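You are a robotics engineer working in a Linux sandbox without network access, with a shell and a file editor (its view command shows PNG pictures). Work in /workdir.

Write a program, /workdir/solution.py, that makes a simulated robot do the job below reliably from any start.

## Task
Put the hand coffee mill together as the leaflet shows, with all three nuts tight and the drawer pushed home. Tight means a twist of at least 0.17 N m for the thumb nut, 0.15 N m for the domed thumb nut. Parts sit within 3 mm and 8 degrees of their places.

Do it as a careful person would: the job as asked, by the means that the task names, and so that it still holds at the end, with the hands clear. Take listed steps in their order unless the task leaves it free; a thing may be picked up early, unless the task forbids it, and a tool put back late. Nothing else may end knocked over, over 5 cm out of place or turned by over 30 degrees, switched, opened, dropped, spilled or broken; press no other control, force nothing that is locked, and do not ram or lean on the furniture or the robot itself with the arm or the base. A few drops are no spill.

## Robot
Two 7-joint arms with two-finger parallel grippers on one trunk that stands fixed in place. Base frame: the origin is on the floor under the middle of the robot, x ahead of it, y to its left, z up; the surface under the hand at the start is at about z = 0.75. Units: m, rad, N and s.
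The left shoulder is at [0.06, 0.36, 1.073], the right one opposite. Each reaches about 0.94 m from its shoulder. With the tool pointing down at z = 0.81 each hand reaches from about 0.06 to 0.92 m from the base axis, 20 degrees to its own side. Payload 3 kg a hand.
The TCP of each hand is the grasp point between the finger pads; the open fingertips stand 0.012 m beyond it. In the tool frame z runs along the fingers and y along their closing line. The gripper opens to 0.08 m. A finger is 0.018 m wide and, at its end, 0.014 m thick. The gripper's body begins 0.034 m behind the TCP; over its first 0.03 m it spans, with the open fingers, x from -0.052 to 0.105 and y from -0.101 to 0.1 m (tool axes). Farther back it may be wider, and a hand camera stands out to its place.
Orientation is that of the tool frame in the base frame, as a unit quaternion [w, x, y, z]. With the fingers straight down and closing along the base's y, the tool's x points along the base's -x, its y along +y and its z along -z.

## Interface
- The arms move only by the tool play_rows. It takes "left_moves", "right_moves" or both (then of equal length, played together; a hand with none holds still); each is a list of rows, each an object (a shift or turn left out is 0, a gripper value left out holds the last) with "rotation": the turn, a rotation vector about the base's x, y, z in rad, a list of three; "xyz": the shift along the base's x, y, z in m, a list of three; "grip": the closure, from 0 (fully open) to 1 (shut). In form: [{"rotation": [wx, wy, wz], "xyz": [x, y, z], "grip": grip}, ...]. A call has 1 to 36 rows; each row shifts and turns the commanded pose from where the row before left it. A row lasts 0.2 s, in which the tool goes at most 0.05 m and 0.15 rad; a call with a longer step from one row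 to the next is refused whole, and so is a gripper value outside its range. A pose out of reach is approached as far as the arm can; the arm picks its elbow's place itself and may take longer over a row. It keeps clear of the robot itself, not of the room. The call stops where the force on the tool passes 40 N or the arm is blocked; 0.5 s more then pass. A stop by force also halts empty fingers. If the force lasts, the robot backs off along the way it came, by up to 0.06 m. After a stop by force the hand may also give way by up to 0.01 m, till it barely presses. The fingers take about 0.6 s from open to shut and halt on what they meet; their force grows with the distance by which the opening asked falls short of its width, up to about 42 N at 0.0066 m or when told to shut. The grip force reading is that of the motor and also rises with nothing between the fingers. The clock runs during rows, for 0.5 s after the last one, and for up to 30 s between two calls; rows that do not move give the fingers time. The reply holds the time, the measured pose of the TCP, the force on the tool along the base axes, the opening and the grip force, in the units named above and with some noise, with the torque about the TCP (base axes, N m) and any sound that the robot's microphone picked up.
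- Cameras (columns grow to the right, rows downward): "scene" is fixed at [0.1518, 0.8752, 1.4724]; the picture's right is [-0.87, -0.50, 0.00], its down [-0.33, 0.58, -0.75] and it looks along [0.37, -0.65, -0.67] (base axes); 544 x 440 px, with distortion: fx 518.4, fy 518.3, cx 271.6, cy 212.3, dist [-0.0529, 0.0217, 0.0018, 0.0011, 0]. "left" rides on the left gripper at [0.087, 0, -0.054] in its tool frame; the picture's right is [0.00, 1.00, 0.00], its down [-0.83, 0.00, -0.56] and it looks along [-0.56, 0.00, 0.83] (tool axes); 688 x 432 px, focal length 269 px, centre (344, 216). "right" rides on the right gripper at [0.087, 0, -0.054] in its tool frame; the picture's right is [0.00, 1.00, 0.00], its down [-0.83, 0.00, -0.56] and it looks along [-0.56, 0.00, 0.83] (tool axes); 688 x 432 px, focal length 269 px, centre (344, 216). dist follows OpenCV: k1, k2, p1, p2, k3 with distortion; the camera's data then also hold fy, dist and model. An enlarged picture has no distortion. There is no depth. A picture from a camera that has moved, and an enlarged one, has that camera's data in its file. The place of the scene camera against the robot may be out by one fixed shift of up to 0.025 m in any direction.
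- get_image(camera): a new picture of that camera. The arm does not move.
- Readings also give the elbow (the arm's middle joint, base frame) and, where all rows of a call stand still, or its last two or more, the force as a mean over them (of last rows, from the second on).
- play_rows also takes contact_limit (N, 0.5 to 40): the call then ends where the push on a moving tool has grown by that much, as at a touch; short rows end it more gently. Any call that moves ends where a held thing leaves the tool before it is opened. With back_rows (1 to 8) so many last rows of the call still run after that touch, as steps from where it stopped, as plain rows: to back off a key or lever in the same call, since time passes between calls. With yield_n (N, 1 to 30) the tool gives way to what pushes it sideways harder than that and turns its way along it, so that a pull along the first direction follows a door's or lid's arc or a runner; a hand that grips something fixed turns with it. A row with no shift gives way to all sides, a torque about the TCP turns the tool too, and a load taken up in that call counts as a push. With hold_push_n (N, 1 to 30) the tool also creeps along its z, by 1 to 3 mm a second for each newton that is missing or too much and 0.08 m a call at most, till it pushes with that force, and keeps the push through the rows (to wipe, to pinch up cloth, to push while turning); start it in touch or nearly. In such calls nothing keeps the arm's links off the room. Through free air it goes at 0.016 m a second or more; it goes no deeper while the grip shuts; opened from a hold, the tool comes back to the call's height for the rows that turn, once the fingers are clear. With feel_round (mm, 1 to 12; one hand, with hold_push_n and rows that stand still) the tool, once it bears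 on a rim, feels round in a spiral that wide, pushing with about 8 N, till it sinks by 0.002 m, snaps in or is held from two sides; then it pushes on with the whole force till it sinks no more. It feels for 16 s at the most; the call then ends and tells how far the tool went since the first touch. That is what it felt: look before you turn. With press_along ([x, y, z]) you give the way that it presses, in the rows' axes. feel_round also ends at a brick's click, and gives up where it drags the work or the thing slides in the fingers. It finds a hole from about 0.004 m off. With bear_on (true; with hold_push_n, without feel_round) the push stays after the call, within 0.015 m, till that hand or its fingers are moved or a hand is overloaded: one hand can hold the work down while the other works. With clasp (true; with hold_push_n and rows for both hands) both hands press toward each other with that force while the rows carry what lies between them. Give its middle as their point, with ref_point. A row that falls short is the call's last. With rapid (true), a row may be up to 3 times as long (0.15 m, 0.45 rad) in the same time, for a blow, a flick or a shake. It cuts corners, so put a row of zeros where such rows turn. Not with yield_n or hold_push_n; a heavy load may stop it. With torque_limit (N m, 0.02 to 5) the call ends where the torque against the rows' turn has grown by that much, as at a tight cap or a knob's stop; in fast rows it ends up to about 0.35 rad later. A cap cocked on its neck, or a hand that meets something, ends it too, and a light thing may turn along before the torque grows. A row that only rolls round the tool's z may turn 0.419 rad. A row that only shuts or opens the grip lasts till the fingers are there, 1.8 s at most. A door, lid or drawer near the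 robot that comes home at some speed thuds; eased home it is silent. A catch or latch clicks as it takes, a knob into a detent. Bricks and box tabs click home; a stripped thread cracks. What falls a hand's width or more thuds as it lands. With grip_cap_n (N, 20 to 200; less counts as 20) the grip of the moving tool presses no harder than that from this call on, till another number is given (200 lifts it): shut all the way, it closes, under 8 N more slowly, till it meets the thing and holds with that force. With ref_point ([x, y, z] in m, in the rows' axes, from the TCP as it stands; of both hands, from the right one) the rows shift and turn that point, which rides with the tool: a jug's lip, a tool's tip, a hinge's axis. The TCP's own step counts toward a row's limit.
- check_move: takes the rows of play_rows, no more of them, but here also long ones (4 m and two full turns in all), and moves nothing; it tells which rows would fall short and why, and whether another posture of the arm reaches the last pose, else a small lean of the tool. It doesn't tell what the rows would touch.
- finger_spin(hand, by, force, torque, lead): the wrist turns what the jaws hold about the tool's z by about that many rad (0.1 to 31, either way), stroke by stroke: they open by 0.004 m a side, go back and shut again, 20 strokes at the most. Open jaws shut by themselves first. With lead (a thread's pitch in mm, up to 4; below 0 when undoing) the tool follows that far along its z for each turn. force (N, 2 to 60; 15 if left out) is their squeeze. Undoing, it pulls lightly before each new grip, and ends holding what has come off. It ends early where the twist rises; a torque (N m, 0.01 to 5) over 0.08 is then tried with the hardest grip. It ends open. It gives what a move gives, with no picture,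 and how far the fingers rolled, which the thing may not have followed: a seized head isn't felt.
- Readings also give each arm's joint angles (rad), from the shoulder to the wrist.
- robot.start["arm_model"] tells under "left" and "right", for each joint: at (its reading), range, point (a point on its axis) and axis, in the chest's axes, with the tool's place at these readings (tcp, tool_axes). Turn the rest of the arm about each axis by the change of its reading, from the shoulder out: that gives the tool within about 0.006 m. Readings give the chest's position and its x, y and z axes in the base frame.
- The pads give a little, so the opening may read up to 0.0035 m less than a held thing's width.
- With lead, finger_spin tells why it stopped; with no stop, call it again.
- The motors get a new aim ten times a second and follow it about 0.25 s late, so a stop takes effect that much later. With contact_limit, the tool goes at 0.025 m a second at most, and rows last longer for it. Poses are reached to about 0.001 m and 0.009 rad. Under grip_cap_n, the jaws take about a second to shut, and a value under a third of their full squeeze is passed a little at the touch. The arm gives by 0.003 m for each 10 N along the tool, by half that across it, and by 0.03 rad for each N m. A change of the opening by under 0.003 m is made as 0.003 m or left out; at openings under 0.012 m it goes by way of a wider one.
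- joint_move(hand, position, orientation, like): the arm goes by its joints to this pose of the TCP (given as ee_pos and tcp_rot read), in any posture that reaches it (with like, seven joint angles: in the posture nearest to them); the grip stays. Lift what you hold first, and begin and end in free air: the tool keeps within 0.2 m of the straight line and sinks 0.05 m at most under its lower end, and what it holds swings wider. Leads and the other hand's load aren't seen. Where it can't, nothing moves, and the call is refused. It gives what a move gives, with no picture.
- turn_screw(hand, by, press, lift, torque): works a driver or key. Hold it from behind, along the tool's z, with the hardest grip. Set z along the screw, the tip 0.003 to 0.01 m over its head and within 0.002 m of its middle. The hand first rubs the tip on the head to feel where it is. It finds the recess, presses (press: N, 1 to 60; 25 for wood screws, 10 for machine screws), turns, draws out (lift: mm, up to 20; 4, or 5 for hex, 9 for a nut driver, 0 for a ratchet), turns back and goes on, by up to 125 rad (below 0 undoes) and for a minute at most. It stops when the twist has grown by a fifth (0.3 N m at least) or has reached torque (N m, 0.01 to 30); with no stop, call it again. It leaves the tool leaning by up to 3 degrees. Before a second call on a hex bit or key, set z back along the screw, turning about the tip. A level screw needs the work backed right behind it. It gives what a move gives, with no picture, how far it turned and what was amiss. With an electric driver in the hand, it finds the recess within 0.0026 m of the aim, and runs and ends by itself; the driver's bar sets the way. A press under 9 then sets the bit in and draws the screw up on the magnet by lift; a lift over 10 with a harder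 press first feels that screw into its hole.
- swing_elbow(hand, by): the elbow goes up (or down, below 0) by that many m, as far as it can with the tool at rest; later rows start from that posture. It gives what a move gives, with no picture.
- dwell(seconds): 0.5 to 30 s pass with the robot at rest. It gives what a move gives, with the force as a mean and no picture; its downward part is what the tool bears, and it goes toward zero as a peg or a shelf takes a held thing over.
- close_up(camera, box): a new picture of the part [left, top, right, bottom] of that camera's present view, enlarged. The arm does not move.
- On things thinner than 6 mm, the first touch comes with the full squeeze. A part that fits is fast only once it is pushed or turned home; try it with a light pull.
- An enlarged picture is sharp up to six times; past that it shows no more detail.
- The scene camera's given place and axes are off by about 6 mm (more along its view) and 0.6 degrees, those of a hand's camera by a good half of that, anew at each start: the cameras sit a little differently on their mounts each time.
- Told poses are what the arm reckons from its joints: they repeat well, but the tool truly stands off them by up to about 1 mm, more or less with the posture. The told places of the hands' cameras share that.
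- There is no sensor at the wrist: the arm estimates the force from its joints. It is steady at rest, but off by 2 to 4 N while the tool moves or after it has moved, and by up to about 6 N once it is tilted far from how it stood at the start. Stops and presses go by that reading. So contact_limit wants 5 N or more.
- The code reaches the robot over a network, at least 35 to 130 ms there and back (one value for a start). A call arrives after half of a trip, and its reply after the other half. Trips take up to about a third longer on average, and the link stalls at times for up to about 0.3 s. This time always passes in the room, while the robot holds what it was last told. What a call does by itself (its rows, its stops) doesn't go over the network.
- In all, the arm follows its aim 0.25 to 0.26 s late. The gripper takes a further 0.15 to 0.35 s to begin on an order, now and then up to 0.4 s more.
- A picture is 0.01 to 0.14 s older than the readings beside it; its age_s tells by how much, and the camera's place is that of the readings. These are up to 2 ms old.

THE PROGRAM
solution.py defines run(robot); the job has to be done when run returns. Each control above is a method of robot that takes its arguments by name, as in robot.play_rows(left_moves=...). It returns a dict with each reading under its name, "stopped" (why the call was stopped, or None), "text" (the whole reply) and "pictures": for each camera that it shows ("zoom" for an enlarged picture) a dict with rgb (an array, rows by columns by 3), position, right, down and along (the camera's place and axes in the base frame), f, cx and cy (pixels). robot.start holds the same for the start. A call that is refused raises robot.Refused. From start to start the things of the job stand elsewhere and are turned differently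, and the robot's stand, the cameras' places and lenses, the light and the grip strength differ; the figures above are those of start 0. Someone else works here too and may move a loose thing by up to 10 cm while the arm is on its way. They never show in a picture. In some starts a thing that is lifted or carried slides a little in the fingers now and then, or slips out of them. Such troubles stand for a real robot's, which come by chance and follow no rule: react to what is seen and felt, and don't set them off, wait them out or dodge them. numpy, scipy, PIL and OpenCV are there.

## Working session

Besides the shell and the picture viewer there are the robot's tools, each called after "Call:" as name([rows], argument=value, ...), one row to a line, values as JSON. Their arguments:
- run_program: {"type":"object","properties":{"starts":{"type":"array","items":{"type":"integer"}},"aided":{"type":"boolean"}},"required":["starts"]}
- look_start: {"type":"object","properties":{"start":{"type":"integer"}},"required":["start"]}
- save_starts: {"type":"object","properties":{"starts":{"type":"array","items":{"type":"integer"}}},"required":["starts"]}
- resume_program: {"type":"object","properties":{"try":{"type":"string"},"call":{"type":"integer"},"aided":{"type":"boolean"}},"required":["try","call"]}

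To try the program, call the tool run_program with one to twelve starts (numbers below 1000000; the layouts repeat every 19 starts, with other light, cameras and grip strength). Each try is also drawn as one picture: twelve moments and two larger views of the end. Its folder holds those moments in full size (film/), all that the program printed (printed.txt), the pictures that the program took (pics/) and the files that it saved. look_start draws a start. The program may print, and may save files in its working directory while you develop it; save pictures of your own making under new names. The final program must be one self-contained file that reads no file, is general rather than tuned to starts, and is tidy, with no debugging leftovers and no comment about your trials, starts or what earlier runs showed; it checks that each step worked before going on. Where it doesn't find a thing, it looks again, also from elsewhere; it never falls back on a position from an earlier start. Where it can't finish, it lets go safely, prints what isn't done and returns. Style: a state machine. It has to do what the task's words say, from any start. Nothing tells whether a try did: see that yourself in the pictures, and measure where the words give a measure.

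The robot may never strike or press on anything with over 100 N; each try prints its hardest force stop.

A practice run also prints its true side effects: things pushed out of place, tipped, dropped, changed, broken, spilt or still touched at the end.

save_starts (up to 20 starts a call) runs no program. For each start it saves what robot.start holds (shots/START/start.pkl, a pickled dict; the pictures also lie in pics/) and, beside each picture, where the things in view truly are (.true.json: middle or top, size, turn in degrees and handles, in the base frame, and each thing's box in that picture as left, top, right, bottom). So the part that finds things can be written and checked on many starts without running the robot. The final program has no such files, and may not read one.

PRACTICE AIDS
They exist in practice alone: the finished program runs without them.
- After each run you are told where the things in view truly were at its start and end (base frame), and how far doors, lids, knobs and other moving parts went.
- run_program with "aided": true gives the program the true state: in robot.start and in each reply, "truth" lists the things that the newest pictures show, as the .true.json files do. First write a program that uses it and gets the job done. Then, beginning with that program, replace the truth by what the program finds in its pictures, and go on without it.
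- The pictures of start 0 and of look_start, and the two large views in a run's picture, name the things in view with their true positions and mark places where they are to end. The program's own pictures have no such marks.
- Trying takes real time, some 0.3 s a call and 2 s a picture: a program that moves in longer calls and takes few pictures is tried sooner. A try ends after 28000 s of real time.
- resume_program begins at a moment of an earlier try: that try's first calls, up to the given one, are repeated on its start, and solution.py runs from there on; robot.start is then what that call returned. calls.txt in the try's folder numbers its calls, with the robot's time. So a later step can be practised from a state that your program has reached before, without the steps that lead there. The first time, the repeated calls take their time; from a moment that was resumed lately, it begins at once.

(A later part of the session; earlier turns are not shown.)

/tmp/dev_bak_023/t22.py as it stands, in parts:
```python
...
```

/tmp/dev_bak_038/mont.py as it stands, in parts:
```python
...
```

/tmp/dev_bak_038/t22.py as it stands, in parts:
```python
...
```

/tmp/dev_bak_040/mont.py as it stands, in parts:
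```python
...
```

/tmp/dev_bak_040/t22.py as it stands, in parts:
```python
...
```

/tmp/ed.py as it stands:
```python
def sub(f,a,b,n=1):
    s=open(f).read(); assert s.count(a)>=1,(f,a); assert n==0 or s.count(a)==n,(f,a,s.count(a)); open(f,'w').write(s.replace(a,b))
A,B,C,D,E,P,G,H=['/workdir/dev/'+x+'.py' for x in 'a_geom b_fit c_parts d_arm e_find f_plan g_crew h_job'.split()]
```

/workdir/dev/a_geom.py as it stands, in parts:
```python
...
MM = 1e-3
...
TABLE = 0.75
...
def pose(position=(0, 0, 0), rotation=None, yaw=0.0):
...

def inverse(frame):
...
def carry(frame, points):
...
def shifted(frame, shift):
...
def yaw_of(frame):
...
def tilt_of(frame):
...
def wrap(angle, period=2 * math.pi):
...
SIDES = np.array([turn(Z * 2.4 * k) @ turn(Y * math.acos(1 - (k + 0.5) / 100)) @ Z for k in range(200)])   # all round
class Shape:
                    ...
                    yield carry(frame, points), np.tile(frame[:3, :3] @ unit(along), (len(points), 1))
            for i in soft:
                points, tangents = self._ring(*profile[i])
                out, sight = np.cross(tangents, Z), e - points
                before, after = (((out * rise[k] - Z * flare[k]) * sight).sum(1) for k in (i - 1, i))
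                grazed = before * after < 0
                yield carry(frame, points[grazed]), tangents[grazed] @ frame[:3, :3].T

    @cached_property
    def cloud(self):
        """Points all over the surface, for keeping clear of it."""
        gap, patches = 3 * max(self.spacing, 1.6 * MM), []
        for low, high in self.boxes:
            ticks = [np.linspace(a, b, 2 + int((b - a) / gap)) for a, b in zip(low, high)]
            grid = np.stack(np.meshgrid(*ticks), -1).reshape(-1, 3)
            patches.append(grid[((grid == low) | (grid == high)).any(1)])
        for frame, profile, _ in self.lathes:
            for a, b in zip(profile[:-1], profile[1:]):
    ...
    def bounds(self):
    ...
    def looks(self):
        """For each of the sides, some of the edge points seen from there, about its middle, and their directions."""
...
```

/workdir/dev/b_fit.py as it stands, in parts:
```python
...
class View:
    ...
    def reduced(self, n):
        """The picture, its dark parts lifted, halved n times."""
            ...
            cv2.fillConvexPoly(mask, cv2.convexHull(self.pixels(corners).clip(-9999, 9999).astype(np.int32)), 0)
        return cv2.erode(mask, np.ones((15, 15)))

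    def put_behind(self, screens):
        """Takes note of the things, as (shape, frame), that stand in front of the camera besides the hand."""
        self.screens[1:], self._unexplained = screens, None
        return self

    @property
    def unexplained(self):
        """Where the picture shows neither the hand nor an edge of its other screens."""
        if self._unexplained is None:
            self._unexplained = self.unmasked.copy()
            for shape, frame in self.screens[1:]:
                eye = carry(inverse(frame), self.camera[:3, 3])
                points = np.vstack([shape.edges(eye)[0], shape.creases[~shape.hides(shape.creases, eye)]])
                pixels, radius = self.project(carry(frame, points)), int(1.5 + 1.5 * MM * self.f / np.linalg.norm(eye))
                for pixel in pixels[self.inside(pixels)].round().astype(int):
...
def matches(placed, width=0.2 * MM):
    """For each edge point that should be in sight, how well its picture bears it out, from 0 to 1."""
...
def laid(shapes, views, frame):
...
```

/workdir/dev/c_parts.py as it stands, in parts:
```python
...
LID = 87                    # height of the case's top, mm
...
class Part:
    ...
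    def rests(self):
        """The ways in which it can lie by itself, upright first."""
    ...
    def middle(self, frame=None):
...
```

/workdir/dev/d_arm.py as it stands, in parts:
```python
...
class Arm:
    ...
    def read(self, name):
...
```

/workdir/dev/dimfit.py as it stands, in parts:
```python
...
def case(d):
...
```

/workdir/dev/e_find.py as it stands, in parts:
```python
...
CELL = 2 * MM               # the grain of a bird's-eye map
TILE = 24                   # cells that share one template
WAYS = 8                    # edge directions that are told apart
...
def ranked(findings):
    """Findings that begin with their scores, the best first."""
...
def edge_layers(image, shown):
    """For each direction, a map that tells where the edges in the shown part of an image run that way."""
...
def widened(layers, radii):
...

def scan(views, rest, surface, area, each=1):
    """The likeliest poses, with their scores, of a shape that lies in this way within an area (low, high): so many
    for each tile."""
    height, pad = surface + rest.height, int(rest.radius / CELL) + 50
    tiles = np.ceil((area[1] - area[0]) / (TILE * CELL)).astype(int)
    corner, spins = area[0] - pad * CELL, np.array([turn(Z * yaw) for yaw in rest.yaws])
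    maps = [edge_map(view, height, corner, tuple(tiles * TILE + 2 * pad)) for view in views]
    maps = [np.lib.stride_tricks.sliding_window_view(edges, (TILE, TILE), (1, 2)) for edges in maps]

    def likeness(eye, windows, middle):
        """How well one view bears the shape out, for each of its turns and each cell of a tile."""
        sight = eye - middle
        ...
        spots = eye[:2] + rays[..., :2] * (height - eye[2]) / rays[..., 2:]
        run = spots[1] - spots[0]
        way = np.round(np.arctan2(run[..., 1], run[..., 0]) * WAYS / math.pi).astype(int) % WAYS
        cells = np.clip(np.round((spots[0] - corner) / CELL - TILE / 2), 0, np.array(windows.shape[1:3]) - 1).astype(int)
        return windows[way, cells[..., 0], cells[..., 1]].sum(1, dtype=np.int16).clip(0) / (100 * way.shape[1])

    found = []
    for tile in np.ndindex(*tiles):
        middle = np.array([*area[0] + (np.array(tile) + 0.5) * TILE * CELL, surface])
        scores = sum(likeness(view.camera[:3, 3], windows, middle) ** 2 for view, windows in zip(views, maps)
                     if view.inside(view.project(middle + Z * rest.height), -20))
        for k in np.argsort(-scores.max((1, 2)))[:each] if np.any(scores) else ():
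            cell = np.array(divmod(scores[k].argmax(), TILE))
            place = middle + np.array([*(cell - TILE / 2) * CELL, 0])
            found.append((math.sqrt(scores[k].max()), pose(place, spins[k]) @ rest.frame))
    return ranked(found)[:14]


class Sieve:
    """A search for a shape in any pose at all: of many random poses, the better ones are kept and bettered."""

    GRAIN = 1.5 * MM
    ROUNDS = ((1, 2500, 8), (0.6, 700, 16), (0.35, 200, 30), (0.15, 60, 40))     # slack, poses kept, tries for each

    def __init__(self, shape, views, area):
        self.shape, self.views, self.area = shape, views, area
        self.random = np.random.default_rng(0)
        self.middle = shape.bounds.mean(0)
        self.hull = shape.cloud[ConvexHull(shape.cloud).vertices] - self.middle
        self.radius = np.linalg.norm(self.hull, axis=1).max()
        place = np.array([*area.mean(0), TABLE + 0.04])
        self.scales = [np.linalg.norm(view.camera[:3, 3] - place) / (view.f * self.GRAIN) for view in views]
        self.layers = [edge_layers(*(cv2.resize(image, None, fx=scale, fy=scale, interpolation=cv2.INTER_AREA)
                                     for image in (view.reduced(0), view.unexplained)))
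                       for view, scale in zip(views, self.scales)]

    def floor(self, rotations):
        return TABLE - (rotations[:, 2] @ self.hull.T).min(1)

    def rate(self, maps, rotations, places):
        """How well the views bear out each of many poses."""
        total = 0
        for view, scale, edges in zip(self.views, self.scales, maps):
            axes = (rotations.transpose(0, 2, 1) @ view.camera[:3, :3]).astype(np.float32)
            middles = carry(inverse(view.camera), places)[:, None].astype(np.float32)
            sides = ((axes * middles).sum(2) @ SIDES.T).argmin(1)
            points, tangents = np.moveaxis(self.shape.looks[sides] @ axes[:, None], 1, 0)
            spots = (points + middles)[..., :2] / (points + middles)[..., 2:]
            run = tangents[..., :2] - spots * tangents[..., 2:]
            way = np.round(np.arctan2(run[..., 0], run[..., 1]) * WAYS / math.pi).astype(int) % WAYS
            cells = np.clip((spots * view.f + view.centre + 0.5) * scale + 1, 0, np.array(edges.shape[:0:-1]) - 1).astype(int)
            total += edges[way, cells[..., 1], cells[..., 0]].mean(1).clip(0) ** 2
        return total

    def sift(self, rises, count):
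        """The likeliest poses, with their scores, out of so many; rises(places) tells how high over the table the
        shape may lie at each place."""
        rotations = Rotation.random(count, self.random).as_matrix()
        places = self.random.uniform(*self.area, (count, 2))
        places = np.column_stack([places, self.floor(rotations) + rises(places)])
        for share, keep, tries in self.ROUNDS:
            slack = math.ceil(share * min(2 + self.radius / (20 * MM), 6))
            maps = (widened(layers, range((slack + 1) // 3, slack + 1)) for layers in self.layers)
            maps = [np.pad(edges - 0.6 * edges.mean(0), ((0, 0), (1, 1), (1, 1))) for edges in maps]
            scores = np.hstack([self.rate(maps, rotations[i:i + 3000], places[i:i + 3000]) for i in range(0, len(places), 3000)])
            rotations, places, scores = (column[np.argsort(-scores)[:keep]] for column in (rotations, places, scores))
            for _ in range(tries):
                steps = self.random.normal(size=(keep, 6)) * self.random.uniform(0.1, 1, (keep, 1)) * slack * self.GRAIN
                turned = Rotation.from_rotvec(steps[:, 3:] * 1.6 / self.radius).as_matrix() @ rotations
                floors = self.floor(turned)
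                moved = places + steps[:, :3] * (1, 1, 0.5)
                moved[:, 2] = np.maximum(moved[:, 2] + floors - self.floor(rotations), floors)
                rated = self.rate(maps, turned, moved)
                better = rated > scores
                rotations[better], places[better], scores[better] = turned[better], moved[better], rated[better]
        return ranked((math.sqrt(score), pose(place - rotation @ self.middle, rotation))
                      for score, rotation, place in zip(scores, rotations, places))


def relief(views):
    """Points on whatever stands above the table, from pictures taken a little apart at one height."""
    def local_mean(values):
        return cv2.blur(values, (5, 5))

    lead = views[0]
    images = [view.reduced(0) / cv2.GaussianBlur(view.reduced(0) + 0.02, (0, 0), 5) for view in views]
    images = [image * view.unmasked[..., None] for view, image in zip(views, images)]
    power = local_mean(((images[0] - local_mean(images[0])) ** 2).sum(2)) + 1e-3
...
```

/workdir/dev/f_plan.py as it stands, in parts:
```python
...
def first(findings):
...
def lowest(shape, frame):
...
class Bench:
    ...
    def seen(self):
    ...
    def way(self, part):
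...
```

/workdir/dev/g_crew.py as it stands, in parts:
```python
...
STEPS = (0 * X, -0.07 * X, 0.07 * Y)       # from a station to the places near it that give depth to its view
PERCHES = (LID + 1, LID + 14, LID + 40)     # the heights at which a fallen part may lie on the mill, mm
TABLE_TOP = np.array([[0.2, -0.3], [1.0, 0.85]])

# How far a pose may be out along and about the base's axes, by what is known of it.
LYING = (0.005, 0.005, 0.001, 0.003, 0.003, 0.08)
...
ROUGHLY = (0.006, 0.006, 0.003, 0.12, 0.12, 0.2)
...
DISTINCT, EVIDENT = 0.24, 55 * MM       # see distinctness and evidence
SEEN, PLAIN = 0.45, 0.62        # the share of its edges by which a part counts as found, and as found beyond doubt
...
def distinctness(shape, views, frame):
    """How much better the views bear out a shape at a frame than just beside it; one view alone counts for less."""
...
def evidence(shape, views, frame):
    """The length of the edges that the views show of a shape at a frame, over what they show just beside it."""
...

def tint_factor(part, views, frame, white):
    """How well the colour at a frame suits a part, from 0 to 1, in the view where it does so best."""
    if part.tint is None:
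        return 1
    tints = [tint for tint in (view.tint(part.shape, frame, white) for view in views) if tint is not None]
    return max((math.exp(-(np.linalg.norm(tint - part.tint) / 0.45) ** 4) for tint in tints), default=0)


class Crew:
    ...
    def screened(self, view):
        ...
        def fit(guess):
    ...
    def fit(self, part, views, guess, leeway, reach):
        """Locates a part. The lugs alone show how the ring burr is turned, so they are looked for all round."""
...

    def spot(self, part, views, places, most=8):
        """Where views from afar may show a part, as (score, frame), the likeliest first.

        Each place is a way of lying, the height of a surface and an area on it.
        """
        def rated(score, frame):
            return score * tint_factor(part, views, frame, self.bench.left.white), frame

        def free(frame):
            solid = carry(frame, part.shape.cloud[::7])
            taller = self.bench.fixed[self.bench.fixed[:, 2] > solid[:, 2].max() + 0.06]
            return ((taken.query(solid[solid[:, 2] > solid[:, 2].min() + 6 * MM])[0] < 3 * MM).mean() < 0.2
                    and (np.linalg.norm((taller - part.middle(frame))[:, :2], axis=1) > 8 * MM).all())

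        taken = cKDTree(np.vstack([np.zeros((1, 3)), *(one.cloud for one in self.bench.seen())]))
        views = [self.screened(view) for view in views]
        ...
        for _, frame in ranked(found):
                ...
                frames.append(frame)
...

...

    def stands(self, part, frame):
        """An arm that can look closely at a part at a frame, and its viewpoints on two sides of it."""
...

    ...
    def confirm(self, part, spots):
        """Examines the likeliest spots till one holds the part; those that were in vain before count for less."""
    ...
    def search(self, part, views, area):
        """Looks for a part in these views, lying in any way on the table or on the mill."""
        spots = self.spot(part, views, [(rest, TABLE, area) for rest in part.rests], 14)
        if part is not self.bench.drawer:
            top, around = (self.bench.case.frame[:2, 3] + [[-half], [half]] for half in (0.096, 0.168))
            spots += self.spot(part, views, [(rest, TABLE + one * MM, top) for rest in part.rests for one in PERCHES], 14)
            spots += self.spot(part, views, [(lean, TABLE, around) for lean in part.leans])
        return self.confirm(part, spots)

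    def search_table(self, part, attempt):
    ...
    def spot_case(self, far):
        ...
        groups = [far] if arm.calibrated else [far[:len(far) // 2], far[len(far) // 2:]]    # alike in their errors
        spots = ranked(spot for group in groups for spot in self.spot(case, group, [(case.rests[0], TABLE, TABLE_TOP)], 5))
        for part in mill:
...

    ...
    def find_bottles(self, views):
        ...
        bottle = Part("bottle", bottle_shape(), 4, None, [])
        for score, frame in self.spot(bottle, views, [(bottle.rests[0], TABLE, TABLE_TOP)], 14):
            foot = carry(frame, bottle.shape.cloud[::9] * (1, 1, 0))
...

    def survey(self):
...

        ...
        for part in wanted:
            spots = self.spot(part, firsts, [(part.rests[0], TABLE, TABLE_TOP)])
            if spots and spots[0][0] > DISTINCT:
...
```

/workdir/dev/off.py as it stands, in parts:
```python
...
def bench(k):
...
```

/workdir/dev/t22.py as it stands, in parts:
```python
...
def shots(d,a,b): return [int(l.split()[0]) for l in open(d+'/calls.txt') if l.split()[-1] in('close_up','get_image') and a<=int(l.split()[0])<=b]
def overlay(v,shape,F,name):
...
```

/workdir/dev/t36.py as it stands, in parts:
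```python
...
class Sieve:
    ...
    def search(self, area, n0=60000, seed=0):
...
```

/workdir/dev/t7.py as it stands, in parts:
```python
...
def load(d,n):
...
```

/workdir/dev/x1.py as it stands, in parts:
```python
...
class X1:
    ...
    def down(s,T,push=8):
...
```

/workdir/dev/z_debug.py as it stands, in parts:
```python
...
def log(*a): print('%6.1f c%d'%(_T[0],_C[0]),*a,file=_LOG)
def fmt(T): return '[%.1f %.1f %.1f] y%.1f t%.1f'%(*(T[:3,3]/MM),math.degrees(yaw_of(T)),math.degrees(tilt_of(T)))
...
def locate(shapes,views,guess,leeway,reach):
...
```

```bash
cd /workdir && cat > /tmp/e2.py <<'E'
exec(open('/tmp/ed.py').read())
sub(E,'''        self.layers = [edge_layers(*(cv2.resize(image, None, fx=scale, fy=scale, interpolation=cv2.INTER_AREA)
                                     for image in (view.reduced(0), view.unexplained)))
                       for view, scale in zip(views, self.scales)]
''','''        self.layers = [*map(self.new_edges, views, self.scales)]

    def new_edges(self, view, scale):
        """The edge layers of a view at a scale, less those of an earlier view if there is one."""
        images = (view.reduced(0), view.unexplained)
        layers = edge_layers(*(cv2.resize(one, None, fx=scale, fy=scale, interpolation=cv2.INTER_AREA) for one in images))
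        return np.maximum(layers - widened(self.new_edges(view.earlier, scale), (1,)), 0) if view.earlier else layers
''')
s=open(G).read()
i=s.index('    def spot(self, part'); j=s.index('    def stands(self')
s=s[:i]+'''    def fits_in(self, part):
        """A test for whether a part can lie at a frame: on the table top, and neither in nor under anything else."""
        def test(frame):
            solid = carry(frame, part.shape.cloud[::7])
            taller = self.bench.fixed[self.bench.fixed[:, 2] > solid[:, 2].max() + 0.06]
            return ((taken.query(solid[solid[:, 2] > solid[:, 2].min() + 6 * MM])[0] < 3 * MM).mean() < 0.2
                    and (np.linalg.norm((taller - part.middle(frame))[:, :2], axis=1) > 8 * MM).all()
                    and part.middle(frame)[0] > NEAR_EDGE)

        taken = cKDTree(np.vstack([np.zeros((1, 3)), *(one.cloud for one in self.bench.seen() if one is not part)]))
        return test

    def perches(self, places):
        """For each of many places, one of the heights over the table at which a fallen part may lie there."""
        on_lid = np.abs(carry(inverse(self.bench.case.frame), np.pad(places, ((0, 0), (0, 1))))[:, :2]).max(1) < 0.078
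        return on_lid * np.resize(PERCHES, len(places)) * MM

    def shortlist(self, part, views, found, leeway, most):
        """The better of some poses found in views from afar, fitted and rated anew, the likeliest first."""
        def rated(score, frame):
            return score * tint_factor(part, views, frame, self.bench.left.white), frame

        free = self.fits_in(part)
        frames = unlike(part, ranked(rated(*entry) for entry in found if free(entry[1])), most)
        fits = filter(free, (locate([part.shape], views, frame, leeway, 6 * MM)[0] for frame in frames))
        return ranked(rated(distinctness(part.shape, views, frame), frame) for frame in fits)

    def spot(self, part, views, most=8, rests=None, area=TABLE_TOP):
        """Where views from afar may show a part on the table, upright or else in some ways of lying."""
        views = [self.screened(view) for view in views]
        found = [entry for rest in rests or part.rests[:1] for entry in scan(views, rest, area)]
        return self.shortlist(part, views, found, LYING, most)

    def make_out(self, part, views, guesses):
        """The pose near some guesses that close views bear out best, and how well; the part may lie in another way."""
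        def merit(frame):
            rise = lowest(part.shape, frame) - TABLE
            doubt = 0.25 + 0.05 * (tilt_of(frame) > 0.1) + 0.12 * (4 * MM < rise < 30 * MM) + (rise < -4 * MM)
            return (matches(laid([part.shape], views, frame)) - doubt).sum()

        def best_of(frames):
            return max((self.fit(part, views, frame, ROUGHLY, 8 * MM) for frame in frames), key=lambda fit: merit(fit[0]))

        frame, met = best_of(guesses)
        if met < PLAIN or tilt_of(frame) > 0.1:
            sieve = Sieve(part.shape, views, part.middle(guesses[0])[:2] + [[-0.06], [0.06]])
            frame, met = best_of([frame, *unlike(part, sieve.sift(self.perches, 60000), 8)])
            foot = (*part.middle(frame)[:2], lowest(part.shape, frame))
            frame, met = best_of([frame, *(shifted(rest.frame, foot) for rest in part.rests if len(rest.yaws) == 1)])
        return frame, met * (lowest(part.shape, frame) > TABLE - 4 * MM)

'''+s[j:]
open(G,'w').write(s)
sub(G,'''def tint_factor(''','''def unlike(part, findings, most):
    """The frames of so many of the first findings, but for those in which a part lies as in an earlier one."""
    frames = []
    for _, frame in findings:
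        steps = (inverse(one) @ frame for one in frames)
        if len(frames) < most and not any(np.linalg.norm(step[:3, 3]) < 8 * MM and tilt_of(step) < 0.3 and
                                          abs(wrap(yaw_of(step), 2 * math.pi / part.symmetry)) < 0.3 for step in steps):
            frames.append(frame)
    return frames


def tint_factor(''')
sub(G,'''        spots = self.spot(part, views, [(rest, TABLE, area) for rest in part.rests], 14)
        if part is not self.bench.drawer:
            top, around = (self.bench.case.frame[:2, 3] + [[-half], [half]] for half in (0.096, 0.168))
            spots += self.spot(part, views, [(rest, TABLE + one * MM, top) for rest in part.rests for one in PERCHES], 14)
            spots += self.spot(part, views, [(lean, TABLE, around) for lean in part.leans])
        return self.confirm(part, spots)
''','''        spots = self.spot(part, views, 14, part.rests, area)
        sieve = Sieve(part.shape, views, self.bench.case.frame[:2, 3] + [[-0.16], [0.16]])
        return self.confirm(part, spots + self.shortlist(part, views, sieve.sift(self.perches, 300000), ROUGHLY, 12))
''')
sub(G,"self.spot(case, group, [(case.rests[0], TABLE, TABLE_TOP)], 5)","self.spot(case, group, 5)")
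sub(G,"self.spot(bottle, views, [(bottle.rests[0], TABLE, TABLE_TOP)], 14)","self.spot(bottle, views, 14)")
sub(G,"self.spot(part, firsts, [(part.rests[0], TABLE, TABLE_TOP)])","self.spot(part, firsts)",2)
sub(G,"PERCHES = (LID + 1, LID + 14, LID + 40)     # the heights at which a fallen part may lie on the mill, mm","PERCHES = LID + np.array([-LID, 1, 1, 1, 14, 27, 40])       # the heights at which a fallen part may lie there, mm")
sub(G,"TABLE_TOP = np.array([[0.2, -0.3], [1.0, 0.85]])","TABLE_TOP = np.array([[0.2, -0.3], [1.0, 0.85]])\nNEAR_EDGE = 0.25")
sub(E,'''def scan(views, rest, surface, area, each=1):
    """The likeliest poses, with their scores, of a shape that lies in this way within an area (low, high): so many
    for each tile."""
    height, pad = surface + rest.height,''','''def scan(views, rest, area):
    """The likeliest poses, with their scores, of a shape that lies in this way on an area (low, high) of the table."""
    height, pad = TABLE + rest.height,''')
sub(E,"TILE * CELL, surface])","TILE * CELL, TABLE])")
sub(E,'''        for k in np.argsort(-scores.max((1, 2)))[:each] if np.any(scores) else ():
            cell = np.array(divmod(scores[k].argmax(), TILE))
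            place = middle + np.array([*(cell - TILE / 2) * CELL, 0])
''','''        if np.any(scores):
            k, *cell = np.unravel_index(scores.argmax(), scores.shape)
            place = middle + np.array([*(np.array(cell) - TILE / 2) * CELL, 0])
''')
s=open(C).read(); i=s.index('    @cached_property\n    def leans'); j=s.index('    @property\n    def slack'); open(C,'w').write(s[:i]+s[j:])
E
python3 /tmp/e2.py; cat > dev/t37.py <<'E'
exec(open('/workdir/dev/t22.py').read())
ev=[]
for d in sorted(glob.glob('runs/0[34][0189]_start*')):
    for l in open(d+'/log.txt'):
        if 'make_out' in l: ev.append((d,int(l.split()[1][1:]),l))
k,m=map(int,sys.argv[1:3])
for d,n,l in ev[k::m]:
    if len(sys.argv)>3 and '%s:%d'%(d[5:],n) not in sys.argv[3:]: continue
    name=re.search(r'make_out d\d+ (.*) met',l)[1]; g=np.array(re.search(r'\[(.*?)\]',l)[1].split(),float)*MM
    st=max([k for k in (int(f[-6:-3]) for f in glob.glob(d+'/st[0-9]*.pk')) if k<=n],default=None)
    if st is None: continue
    c,b=load(d,st); p=next(p for p in b.parts if p.name==name); p.known=False
    y,t=[math.radians(float(x)) for x in re.search(r'\] y(\S+) t(\S+)',l).groups()]
    V=[c.screened(view(d,k,b.left)) for k in shots(d,n-8,n)][-2:]
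    rays=[(v.camera[:3,3],v.camera[:3,2]) for v in V]; Am=sum(np.eye(3)-np.outer(u,u) for _,u in rays); mid=np.linalg.lstsq(Am,sum((np.eye(3)-np.outer(u,u))@o for o,u in rays),rcond=None)[0]
    G0=pose(g,yaw=y)
    if t>.1 and p.name in('crank','spindle','drawer','hopper') and np.linalg.norm(mid-g)<.15: G0=shifted(G0,(mid-p.middle(G0))*(1,1,0))
    t0=time.time(); f,me=c.make_out(p,V,[G0]); e=evidence(p.shape,V,f)
    ok=me>SEEN and e>EVIDENT and (me>PLAIN or me*tint_factor(p,V,f,b.left.white)>SEEN)
    o=float(l.split('met')[1][:5]); og=np.array(re.search(r'-> \[(.*?)\]',l)[1].split(),float)*MM
    print('%s:%d'%(d[5:],n),name[:6],'old %.2f'%o,l.split('->')[1].strip(),'| new %.2f'%me,fmt(f),'ev %.0f'%(e/MM),'OK' if ok else 'no','free' if c.fits_in(p)(f) else 'INSIDE','same' if np.linalg.norm(og-f[:3,3])<.003 else 'diff','%.0fs'%(time.time()-t0),flush=True)
E
(OMP_NUM_THREADS=1 python3 dev/t37.py 0 2 > /tmp/o0.txt 2>&1 & OMP_NUM_THREADS=1 python3 dev/t37.py 1 2 > /tmp/o1.txt 2>&1; wait); cat /tmp/o0.txt /tmp/o1.txt | wc -l; cat /tmp/o0.txt /tmp/o1.txt | grep -c "OK free same"; cat /tmp/o0.txt /tmp/o1.txt | grep -v "OK free same" | awk '!($4<0.45 && $0~/ no /)' | sort | sed -e 's/_start/s/' -e 's/yaw /y/' -e 's/tilt /t/' | cut -c1-160
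```

```text
188
84
031s88:154 ring b old 0.10 [262.6 34.9 771.6] y82.3 t70.9 | new 0.17 [245.0 -11.2 782.5] y82.4 t110.33 ev 67 no INSIDE diff 7s
031s88:158 ring b old 0.24 [650.2 266.0 867.8] y128.7 t88.6 | new 0.24 [721.2 213.4 897.5] y-87.7 t130.97 ev 55 no free diff 8s
031s88:163 ring b old 0.30 [592.1 18.5 771.9] y77.7 t63.2 | new 0.22 [564.3 -17.4 794.4] y-68.8 t112.07 ev 49 no free diff 7s
031s88:181 ring b old 0.17 [213.2 -217.6 781.1] y-59.4 t113.3 | new 0.30 [193.8 -203.0 790.0] y-96.6 t123.06 ev 181 no INSIDE diff 7s
031s88:188 ring b old 0.52 [265.7 -242.2 773.4] y86.5 t96.7 | new 0.25 [243.0 -213.2 772.7] y81.3 t64.99 ev 48 no INSIDE diff 6s
031s88:267 ring b old 0.42 [697.2 280.9 777.6] y-45.2 t99.9 | new 0.44 [688.5 294.9 783.7] y-29.0 t104.17 ev 116 no free diff 7s
031s88:271 ring b old 0.32 [632.4 314.0 876.6] y-105.6 t68.7 | new 0.63 [614.4 182.6 779.5] y-38.0 t76.85 ev 111 OK free diff 7s
031s88:332 ring b old 0.47 [189.9 -261.3 773.6] y172.7 t62.3 | new 0.28 [186.9 -297.3 777.0] y-100.6 t66.42 ev 44 no INSIDE diff 6s
031s92:593 drawer old 0.68 [615.0 179.3 755.4] y-2.5 t7.0 | new 0.33 [656.5 206.7 792.1] y-91.6 t178.78 ev 268 no free diff 2s
031s92:752 drawer old 0.66 [621.9 346.8 804.8] y-3.6 t173.1 | new 0.00 [531.5 313.7 812.6] y-51.7 t74.65 ev 189 no free diff 3s
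038s100:100 ring b old 0.28 [622.9 521.7 767.2] y156.2 t58.1 | new 0.35 [681.2 534.0 788.6] y114.9 t130.14 ev 74 no free diff 7s
038s101:262 ring b old 0.21 [213.8 -130.2 780.2] y-66.9 t114.6 | new 0.29 [195.1 -103.4 787.7] y-93.7 t116.64 ev 62 no INSIDE diff 8s
038s101:266 ring b old 0.28 [244.1 -82.9 776.8] y-47.7 t74.2 | new 0.25 [192.3 -94.0 787.5] y-100.1 t122.74 ev 42 no INSIDE diff 7s
038s101:270 ring b old 0.30 [236.0 105.8 770.6] y94.8 t84.2 | new 0.29 [195.7 102.1 771.2] y-105.0 t76.45 ev 17 no INSIDE diff 8s
038s101:286 ring b old 0.18 [613.9 -236.7 770.1] y-81.0 t90.4 | new 0.33 [619.2 -219.3 784.4] y129.2 t89.84 ev 180 no free diff 7s
038s101:303 ring b old 0.27 [252.1 155.1 771.8] y90.3 t86.9 | new 0.00 [198.1 151.3 761.9] y-77.7 t76.62 ev 193 no INSIDE diff 7s
038s101:367 second old 0.68 [539.8 480.0 768.0] y180.0 t179.7 | new 0.00 [539.9 480.0 743.0] y-0.0 t0.25 ev 171 no free diff 0s
038s101:476 second old 0.58 [579.6 478.7 768.1] y166.0 t179.2 | new 0.58 [579.7 478.7 768.0] y-169.9 t179.31 ev 129 no free same 1s
038s101:484 second old 0.67 [579.4 478.6 768.3] y-180.0 t179.8 | new 0.00 [579.4 478.7 743.3] y0.0 t0.38 ev 167 no free diff 0s
038s94:70 spindl old 0.23 [512.2 376.4 751.2] y-16.9 t21.4 | new 0.73 [499.3 386.2 768.6] y-104.3 t97.23 ev 307 OK free diff 2s
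038s95:199 first  old 0.11 [718.6 168.7 755.7] y0.5 t16.1 | new 0.76 [743.4 116.5 750.7] y124.8 t0.15 ev 203 OK free diff 2s
038s97:561 drawer old 0.13 [455.4 -23.2 751.8] y-40.7 t4.6 | new 0.79 [396.0 39.7 749.3] y-52.7 t0.09 ev 1110 OK free diff 2s
038s99:200 first  old 0.34 [815.7 126.8 767.2] y-151.3 t177.4 | new 0.70 [808.6 134.3 754.7] y100.7 t48.93 ev 209 OK free diff 2s
038s99:240 first  old 0.36 [815.1 127.7 750.1] y1.8 t24.0 | new 0.70 [808.5 134.0 754.7] y10.1 t48.96 ev 201 OK free diff 2s
038s99:244 first  old 0.35 [816.4 126.7 766.4] y-166.3 t177.4 | new 0.67 [808.8 134.2 754.1] y141.1 t48.86 ev 194 OK free diff 2s
038s99:260 first  old 0.45 [662.3 251.0 866.7] y-180.0 t151.4 | new 0.41 [676.9 258.7 870.5] y0.3 t8.55 ev 26 no INSIDE diff 2s
039s99:179 spindl old 0.27 [654.9 413.5 764.9] y18.9 t91.0 | new 0.63 [651.4 401.4 751.8] y-172.8 t39.68 ev 290 OK free diff 2s
040s200:334 second old 0.60 [422.5 443.6 762.0] y111.2 t91.4 | new 0.60 [422.5 443.6 762.0] y110.5 t91.26 ev 147 no free same 2s
040s200:350 second old 0.64 [422.6 443.9 762.3] y109.4 t90.8 | new 0.37 [434.7 447.8 747.5] y-0.1 t3.82 ev 29 no free diff 2s
040s200:374 second old 0.56 [380.6 568.3 762.2] y108.2 t91.0 | new 0.33 [392.7 572.1 747.5] y0.0 t1.35 ev 34 no free diff 2s
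040s200:82 spindl old 0.42 [501.3 338.6 752.4] y42.7 t8.5 | new 0.49 [521.1 317.5 855.7] y-65.9 t101.43 ev 104 OK free diff 2s
040s201:185 first  old 0.45 [650.5 270.8 768.6] y-167.3 t167.6 | new 0.27 [579.4 230.4 748.4] y-0.1 t3.31 ev 12 no INSIDE diff 2s
040s201:311 collar old 0.46 [454.3 420.8 760.0] y74.2 t60.3 | new 0.45 [460.3 413.5 765.9] y64.4 t119.60 ev 123 no free diff 2s
040s201:383 domed  old 0.48 [663.2 262.7 763.7] y-176.5 t92.0 | new 0.36 [660.7 266.6 753.9] y95.8 t35.90 ev 65 no free diff 2s
040s201:550 domed  old 0.50 [477.4 200.3 888.6] y-42.1 t90.0 | new 0.46 [401.9 179.7 833.7] y0.1 t4.47 ev 32 no free diff 2s
040s201:574 domed  old 0.58 [420.6 187.2 851.6] y-32.2 t2.5 | new 0.74 [455.6 162.4 767.3] y147.7 t100.09 ev 31 no INSIDE diff 2s
040s201:594 domed  old 0.42 [444.9 225.6 895.8] y-128.4 t70.2 | new 0.76 [454.9 232.3 764.6] y-168.2 t109.29 ev 86 OK INSIDE diff 2s
040s201:623 domed  old 0.42 [422.9 204.3 885.0] y6.8 t84.9 | new 0.69 [441.3 212.6 763.1] y-105.7 t109.58 ev 69 OK INSIDE diff 2s
040s201:627 domed  old 0.46 [444.3 178.5 895.2] y165.7 t111.3 | new 0.84 [462.1 232.5 766.9] y80.6 t103.42 ev 51 no INSIDE diff 2s
040s202:156 hopper old 0.29 [581.4 332.8 807.7] y-165.2 t117.3 | new 0.68 [589.4 368.8 800.1] y-54.5 t32.40 ev 1117 OK free diff 3s
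040s203:109 ring b old 0.39 [640.1 198.8 854.6] y27.5 t138.3 | new 0.67 [634.6 208.9 839.0] y-79.4 t4.08 ev 490 OK free diff 10s
040s203:126 ring b old 0.27 [491.7 379.4 785.5] y-125.1 t106.3 | new 0.33 [484.8 403.5 783.0] y-86.9 t100.31 ev 138 no free diff 8s
040s204:146 ring b old 0.46 [624.6 255.3 768.5] y133.2 t75.2 | new 0.20 [631.5 284.0 787.9] y-40.6 t122.32 ev 22 no free diff 7s
040s204:150 ring b old 0.33 [587.5 285.0 768.9] y173.0 t61.9 | new 0.33 [587.3 284.3 770.1] y159.3 t61.98 ev 120 no free same 7s
040s204:368 domed  old 0.50 [608.7 291.4 766.9] y-176.0 t127.8 | new 0.26 [570.7 234.5 753.3] y82.4 t5.30 ev 53 no free diff 2s
040s204:465 drawer old 0.40 [576.0 375.4 802.8] y-30.7 t117.5 | new 0.60 [536.0 385.2 763.4] y-133.5 t54.12 ev 767 OK free diff 3s
040s205:405 drawer old 0.71 [470.4 5.6 775.9] y143.8 t86.7 | new 0.47 [463.1 146.4 789.1] y59.4 t86.66 ev 458 OK INSIDE diff 3s
040s205:454 drawer old 0.59 [530.9 39.8 795.6] y56.1 t84.5 | new 0.29 [543.2 46.2 783.3] y159.3 t78.47 ev 46 no INSIDE diff 3s
```

```bash
cd /workdir && cat > dev/t38.py <<'E'
exec(open('/workdir/dev/t22.py').read())
def event(a):
    d,n=a.split(':'); d='runs/'+d.replace('s','_start'); n=int(n)
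    l=[l for l in open(d+'/log.txt') if ' c%d '%n in l and 'make_out' in l][0]
    name=re.search(r'make_out d\d+ (.*) met',l)[1]; g=np.array(re.search(r'\[(.*?)\]',l)[1].split(),float)*MM
    st=max(k for k in (int(f[-6:-3]) for f in glob.glob(d+'/st[0-9]*.pk')) if k<=n)
    c,b=load(d,st); p=next(p for p in b.parts if p.name==name); p.known=False
    return c,b,p,g,[c.screened(view(d,k,b.left)) for k in shots(d,n-8,n)][-2:],l
if sys.argv[0].endswith('t38.py'):
  fs=[]
  for a in sys.argv[1:]:
    c,b,p,g,V,l=event(a); print(a,l.split('make_out')[1].strip())
    S=Sieve(p.shape,V,g[:2]+[[-.06],[.06]]); r=S.sift(c.perches,60000); U=unlike(p,r,8)
    for f in U[:5]:
        s=[s for s,x in r if x is f][0]; f2,m=c.fit(p,V,f,ROUGHLY,8*MM); print('  %.2f'%s,fmt(f),'-> %.2f'%m,fmt(f2))
    for k,v in enumerate(V): fs.append('/tmp/q%d.jpg'%len(fs)); overlay(v,p.shape,U[0],fs[-1])
  import os; os.system('python3 dev/mont.py /tmp/m.png 4 0.45 '+' '.join(fs))
E
OMP_NUM_THREADS=1 python3 dev/t38.py 040s200:350 040s200:374 040s201:383 040s204:368
```

```text
040s200:350 d063 second thumb nut met 0.64 ev 164 [422.1 444.0 761.8] y108.5 t90.0 -> [422.6 443.9 762.3] y109.4 t90.8
  0.62 [439.6 451.2 753.8] yaw -83.7 tilt 35.37 -> 0.41 [441.8 451.7 752.8] yaw -84.1 tilt 41.40
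  0.61 [434.5 449.9 752.0] yaw -95.3 tilt 17.93 -> 0.35 [437.0 450.0 749.5] yaw -92.0 tilt 20.43
  0.61 [434.3 442.1 753.9] yaw -174.9 tilt 34.21 -> 0.37 [438.7 441.8 751.9] yaw -172.6 tilt 40.40
  0.60 [438.4 440.8 755.2] yaw -174.1 tilt 51.86 -> 0.35 [439.9 441.0 753.8] yaw -175.9 tilt 51.67
  0.59 [442.7 446.8 755.3] yaw -58.5 tilt 49.19 -> 0.38 [443.1 445.8 753.7] yaw -61.5 tilt 47.71
040s200:374 d067 second thumb nut met 0.56 ev 145 [371.1 596.7 762.1] y108.1 t87.3 -> [380.6 568.3 762.2] y108.2 t91.0
  0.69 [393.5 570.5 752.6] yaw 57.2 tilt 22.66 -> 0.35 [397.7 570.9 750.9] yaw 58.9 tilt 28.56
  0.68 [399.7 572.0 754.6] yaw -75.1 tilt 44.37 -> 0.37 [400.9 571.0 753.0] yaw -82.0 tilt 45.12
  0.65 [395.8 577.1 754.1] yaw 51.0 tilt 37.14 -> 0.34 [396.7 578.7 752.3] yaw 51.8 tilt 38.72
040s201:383 d085 domed nut met 0.48 ev 126 [629.5 264.5 750.0] y2.8 t0.2 -> [663.2 262.7 763.7] y-176.5 t92.0
  0.62 [661.9 267.8 751.6] yaw -147.3 tilt 6.51 -> 0.30 [664.2 268.1 749.5] yaw -149.0 tilt 10.80
  0.61 [660.1 269.1 770.4] yaw 128.7 tilt 169.05 -> 0.31 [664.6 269.7 768.5] yaw 129.6 tilt 165.55
  0.61 [655.7 265.9 769.6] yaw -112.6 tilt 161.17 -> 0.26 [659.0 265.0 767.7] yaw -112.5 tilt 165.97
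  0.60 [656.3 274.0 769.8] yaw -57.0 tilt 154.48 -> 0.24 [658.6 273.5 769.7] yaw -53.9 tilt 155.53
  0.59 [666.9 266.9 753.5] yaw -71.3 tilt 15.69 -> 0.30 [667.5 265.1 752.7] yaw -71.5 tilt 24.79
040s204:368 d085 domed nut met 0.50 ev 46 [574.9 290.4 750.2] y-18.4 t0.7 -> [608.7 291.4 766.9] y-176.0 t127.8
  0.61 [570.0 235.8 755.3] yaw 81.9 tilt 18.35 -> 0.25 [570.7 234.5 753.5] yaw 82.5 tilt 5.90
  0.60 [568.7 242.5 769.5] yaw 3.1 tilt 147.26 -> 0.19 [568.5 240.9 765.9] yaw 3.1 tilt 147.27
  0.60 [568.7 242.0 771.7] yaw 108.1 tilt 170.89 -> 0.21 [569.3 238.3 769.8] yaw 107.5 tilt 175.44
```

View /tmp/m.png

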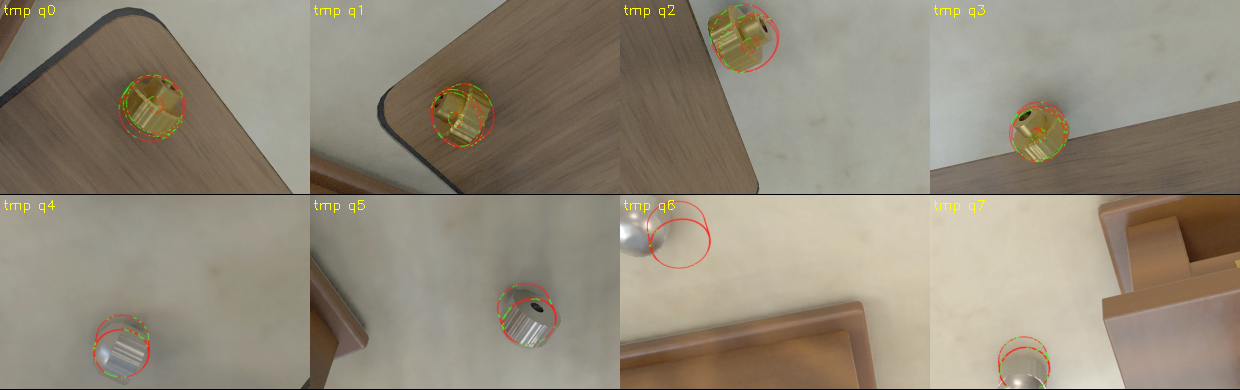

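```bash
cd /workdir && cat > /tmp/e3.py <<'E'
exec(open('/tmp/ed.py').read())
s=open(E).read()
i=s.index('class Sieve:'); j=s.index('def relief(views):')
s=s[:i]+'''class Sieve:
    """A search for a shape in any pose at all: of many random poses, the better ones are kept and bettered."""

    ROUNDS = ((1, 2500, 8), (0.6, 700, 16), (0.35, 200, 30), (0.15, 60, 40))    # slack, poses kept, tries for each

    def __init__(self, shape, views, perches):
        """perches(places) tells how high over the table the shape may lie at each of some places."""
        self.shape, self.views, self.perches = shape, views, perches
        self.random = np.random.default_rng(0)
        self.middle = shape.bounds.mean(0)
        self.hull = shape.cloud[ConvexHull(shape.cloud).vertices] - self.middle
        self.radius = np.linalg.norm(self.hull, axis=1).max()

    def floors(self, rotations):
        return TABLE - (rotations[:, 2] @ self.hull.T).min(1)

    def new_edges(self, view, scale):
        """The edge layers of a view at a scale, less those of an earlier view if there is one."""
        images = (view.reduced(0), view.unexplained)
        layers = edge_layers(*(cv2.resize(one, None, fx=scale, fy=scale, interpolation=cv2.INTER_AREA) for one in images))
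        return np.maximum(layers - widened(self.new_edges(view.earlier, scale), (1,)), 0) if view.earlier else layers

    def map(self, view, place, slack):
        """A scale, and a view's edge layers at it, widened by a slack at a place and with tangles played down."""
        pixel = np.linalg.norm(view.camera[:3, 3] - place) / view.f
        scale = min(pixel / np.clip(slack / 2, 0.4 * MM, 1.5 * MM), 1)
        cells = round(slack * scale / pixel)
        layers = widened(self.new_edges(view, scale), range((cells + 1) // 3, cells + 1))
        return scale, np.pad(layers - 0.6 * layers.mean(0), ((0, 0), (1, 1), (1, 1)))

    def rate(self, maps, rotations, places):
        """How well the views bear out each of many poses."""
        total = 0
        for view, (scale, layers) in zip(self.views, maps):
            axes = (rotations.transpose(0, 2, 1) @ view.camera[:3, :3]).astype(np.float32)
            middles = carry(inverse(view.camera), places)[:, None].astype(np.float32)
            sides = ((axes * middles).sum(2) @ SIDES.T).argmin(1)
            points, tangents = np.moveaxis(self.shape.looks[sides] @ axes[:, None], 1, 0)
            spots = (points + middles)[..., :2] / (points + middles)[..., 2:]
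            run = tangents[..., :2] - spots * tangents[..., 2:]
            way = np.round(np.arctan2(run[..., 0], run[..., 1]) * WAYS / math.pi).astype(int) % WAYS
            cells = ((spots * view.f + view.centre + 0.5) * scale + 1).clip(0, np.array(layers.shape[:0:-1]) - 1)
            total += layers[way, cells[..., 1].astype(int), cells[..., 0].astype(int)].mean(1).clip(0) ** 2
        return total

    def sift(self, centre, reach, count):
        """The likeliest, with their scores, of so many poses whose middles lie within a reach of a centre."""
        rotations = Rotation.random(count, self.random).as_matrix()
        places = centre[:2] + self.random.uniform(-reach, reach, (count, 2))
        places = np.column_stack([places, self.floors(rotations) + self.perches(places)])
        for share, keep, tries in self.ROUNDS:
            slack = share * min(3 * MM + 0.075 * self.radius, reach / 3)
            maps = [self.map(view, centre, slack) for view in self.views]
            scores = np.hstack([self.rate(maps, *lot) for lot in zip(*(np.array_split(one, 1 + len(one) // 3000)
                                                                       for one in (rotations, places)))])
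            rotations, places, scores = (column[np.argsort(-scores)[:keep]] for column in (rotations, places, scores))
            for _ in range(tries):
                steps = self.random.normal(size=(keep, 6)) * self.random.uniform(0.1, 1, (keep, 1)) * slack
                turned = Rotation.from_rotvec(steps[:, 3:] * 1.6 / self.radius).as_matrix() @ rotations
                moved = places + steps[:, :3] * (1, 1, 0.5)
                moved[:, 2] = self.floors(turned) + np.maximum(moved[:, 2] - self.floors(rotations), 0)
                rated = self.rate(maps, turned, moved)
                better = rated > scores
                rotations[better], places[better], scores[better] = turned[better], moved[better], rated[better]
        return ranked((math.sqrt(score), pose(place - rotation @ self.middle, rotation))
                      for score, rotation, place in zip(scores, rotations, places))


'''+s[j:]
open(E,'w').write(s)
s=open(G).read()
i=s.index('        def best_of(frames):'); j=s.index('    def stands(self')
s=s[:i]+'''        def best_of(frames):
            fits = (self.fit(part, views, frame, ROUGHLY, 8 * MM) for frame in frames)
            frame, met = max(fits, key=lambda fit: merit(fit[0]))
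            return frame, met * free(frame)

        free, sieve = self.fits_in(part), Sieve(part.shape, views, self.perches)
        frame, met = best_of(guesses)
        if met < PLAIN or tilt_of(frame) > 0.1:
            frame, met = best_of([frame, *unlike(part, sieve.sift(part.middle(guesses[0]), 0.06, 60000), 8)])
            foot = (*part.middle(frame)[:2], lowest(part.shape, frame))
            round_ones = (shifted(rest.frame, foot) for rest in part.rests if len(rest.yaws) == 1)
            frame, met = best_of([frame, *round_ones, *unlike(part, sieve.sift(part.middle(frame), 6 * MM, 30000), 6)])
        return frame, met

'''+s[j:]
open(G,'w').write(s)
sub(G,'''            doubt = 0.25 + 0.05 * (tilt_of(frame) > 0.1) + 0.12 * (4 * MM < rise < 30 * MM) + (rise < -4 * MM)
''','''            doubt = 0.25 + 0.05 * (tilt_of(frame) > 0.1) + 0.12 * (4 * MM < rise < 30 * MM) + (not free(frame))
''')
sub(G,"and part.middle(frame)[0] > NEAR_EDGE)","and part.middle(frame)[0] > NEAR_EDGE and solid[:, 2].min() > TABLE - 4 * MM)")
sub(G,'''        sieve = Sieve(part.shape, views, self.bench.case.frame[:2, 3] + [[-0.16], [0.16]])
        return self.confirm(part, spots + self.shortlist(part, views, sieve.sift(self.perches, 300000), ROUGHLY, 12))
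''','''        round_mill = Sieve(part.shape, views, self.perches).sift(self.bench.case.middle(), 0.16, 300000)
        return self.confirm(part, spots + self.shortlist(part, views, round_mill, ROUGHLY, 12))
''')
E
python3 /tmp/e3.py; (OMP_NUM_THREADS=1 python3 dev/t37.py 0 2 > /tmp/o0.txt 2>&1 & OMP_NUM_THREADS=1 python3 dev/t37.py 1 2 > /tmp/o1.txt 2>&1; wait); cat /tmp/o0.txt /tmp/o1.txt | wc -l; cat /tmp/o0.txt /tmp/o1.txt | grep -c "OK free same"; cat /tmp/o0.txt /tmp/o1.txt | grep -v "OK free same" | sed -e 's/_start/s/' -e 's/yaw /y/' -e 's/tilt /t/' -e 's/ring b/ring/'| awk '!($4<0.45 && $0~/ no /)' | sort  | cut -c1-160
```

```text
188
88
031s88:188 ring old 0.52 [265.7 -242.2 773.4] y86.5 t96.7 | new 0.00 [242.1 -198.6 768.2] y72.6 t68.46 ev 58 no INSIDE diff 10s
031s88:271 ring old 0.32 [632.4 314.0 876.6] y-105.6 t68.7 | new 0.64 [634.9 204.0 789.8] y-27.9 t103.00 ev 126 OK free diff 10s
031s88:332 ring old 0.47 [189.9 -261.3 773.6] y172.7 t62.3 | new 0.00 [190.5 -319.1 773.7] y23.0 t62.55 ev 78 no INSIDE diff 8s
031s92:593 drawer old 0.68 [615.0 179.3 755.4] y-2.5 t7.0 | new 0.35 [656.7 206.8 792.1] y-90.9 t178.39 ev 277 no free diff 4s
031s92:752 drawer old 0.66 [621.9 346.8 804.8] y-3.6 t173.1 | new 0.41 [543.1 365.7 774.1] y83.7 t78.09 ev 357 no free diff 4s
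038s101:359 second old 0.62 [539.7 480.0 768.0] y-165.3 t179.6 | new 0.62 [539.7 480.0 768.1] y71.9 t179.55 ev 157 no free same 2s
038s94:70 spindl old 0.23 [512.2 376.4 751.2] y-16.9 t21.4 | new 0.73 [499.3 386.2 768.6] y-151.0 t97.24 ev 307 OK free diff 3s
038s95:199 first  old 0.11 [718.6 168.7 755.7] y0.5 t16.1 | new 0.76 [743.4 116.5 750.7] y166.5 t0.15 ev 203 OK free diff 2s
038s97:561 drawer old 0.13 [455.4 -23.2 751.8] y-40.7 t4.6 | new 0.79 [396.0 39.7 749.3] y-52.7 t0.08 ev 1110 OK free diff 3s
038s99:200 first  old 0.34 [815.7 126.8 767.2] y-151.3 t177.4 | new 0.70 [808.6 134.3 754.7] y42.4 t48.93 ev 209 OK free diff 3s
038s99:240 first  old 0.36 [815.1 127.7 750.1] y1.8 t24.0 | new 0.70 [808.5 134.0 754.7] y84.9 t48.95 ev 203 OK free diff 2s
038s99:244 first  old 0.35 [816.4 126.7 766.4] y-166.3 t177.4 | new 0.67 [808.8 134.2 754.1] y11.8 t48.87 ev 194 OK free diff 3s
038s99:260 first  old 0.45 [662.3 251.0 866.7] y-180.0 t151.4 | new 0.48 [672.9 244.1 859.2] y-79.5 t55.77 ev 48 no free diff 3s
039s99:179 spindl old 0.27 [654.9 413.5 764.9] y18.9 t91.0 | new 0.62 [651.4 401.4 751.8] y-70.0 t39.68 ev 290 OK free diff 3s
040s200:476 crank old 0.52 [481.6 577.7 758.7] y-74.4 t60.8 | new 0.50 [476.7 574.6 768.5] y-70.5 t60.05 ev 233 OK free diff 4s
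040s200:607 domed  old 0.30 [639.4 114.3 759.2] y-69.7 t91.9 | new 0.65 [640.9 102.8 748.6] y-0.0 t0.25 ev 177 OK free diff 3s
040s200:82 spindl old 0.42 [501.3 338.6 752.4] y42.7 t8.5 | new 0.49 [521.1 317.8 856.2] y-71.6 t101.93 ev 103 OK free diff 4s
040s201:185 first  old 0.45 [650.5 270.8 768.6] y-167.3 t167.6 | new 0.33 [582.1 246.5 757.8] y-73.6 t68.56 ev 21 no free diff 3s
040s201:311 collar old 0.46 [454.3 420.8 760.0] y74.2 t60.3 | new 0.49 [453.5 403.6 761.9] y-59.0 t60.24 ev 145 no free diff 3s
040s201:383 domed  old 0.48 [663.2 262.7 763.7] y-176.5 t92.0 | new 0.62 [662.6 276.3 763.2] y3.1 t89.75 ev 169 OK free diff 3s
040s201:550 domed  old 0.50 [477.4 200.3 888.6] y-42.1 t90.0 | new 0.45 [474.1 212.9 876.3] y173.2 t64.41 ev 30 no free diff 4s
040s201:574 domed  old 0.58 [420.6 187.2 851.6] y-32.2 t2.5 | new 0.71 [471.2 256.7 768.4] y36.1 t100.84 ev 53 no free diff 3s
040s201:627 domed  old 0.46 [444.3 178.5 895.2] y165.7 t111.3 | new 0.41 [406.6 222.0 842.0] y-126.8 t82.89 ev 65 no free diff 3s
040s202:156 hopper old 0.29 [581.4 332.8 807.7] y-165.2 t117.3 | new 0.68 [589.4 368.8 800.1] y-54.5 t32.40 ev 1118 OK free diff 5s
040s203:109 ring old 0.39 [640.1 198.8 854.6] y27.5 t138.3 | new 0.68 [634.6 208.9 839.0] y100.6 t4.09 ev 492 OK free diff 15s
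040s203:249 first  old 0.00 [395.9 196.4 746.6] y-172.0 t38.6 | new 0.70 [394.9 204.2 762.8] y-55.9 t89.70 ev 205 OK free diff 3s
040s204:146 ring old 0.46 [624.6 255.3 768.5] y133.2 t75.2 | new 0.25 [592.0 293.5 765.7] y27.2 t58.96 ev 42 no free diff 11s
040s204:368 domed  old 0.50 [608.7 291.4 766.9] y-176.0 t127.8 | new 0.26 [572.2 231.3 748.1] y-0.0 t3.09 ev 48 no free diff 3s
040s204:465 drawer old 0.40 [576.0 375.4 802.8] y-30.7 t117.5 | new 0.60 [536.0 385.2 763.4] y-133.5 t54.12 ev 768 OK free diff 4s
040s205:405 drawer old 0.71 [470.4 5.6 775.9] y143.8 t86.7 | new 0.30 [533.7 61.4 781.7] y-176.1 t89.27 ev 34 no free diff 4s
040s205:454 drawer old 0.59 [530.9 39.8 795.6] y56.1 t84.5 | new 0.27 [508.6 9.4 867.3] y95.2 t110.24 ev 92 no free diff 4s
```

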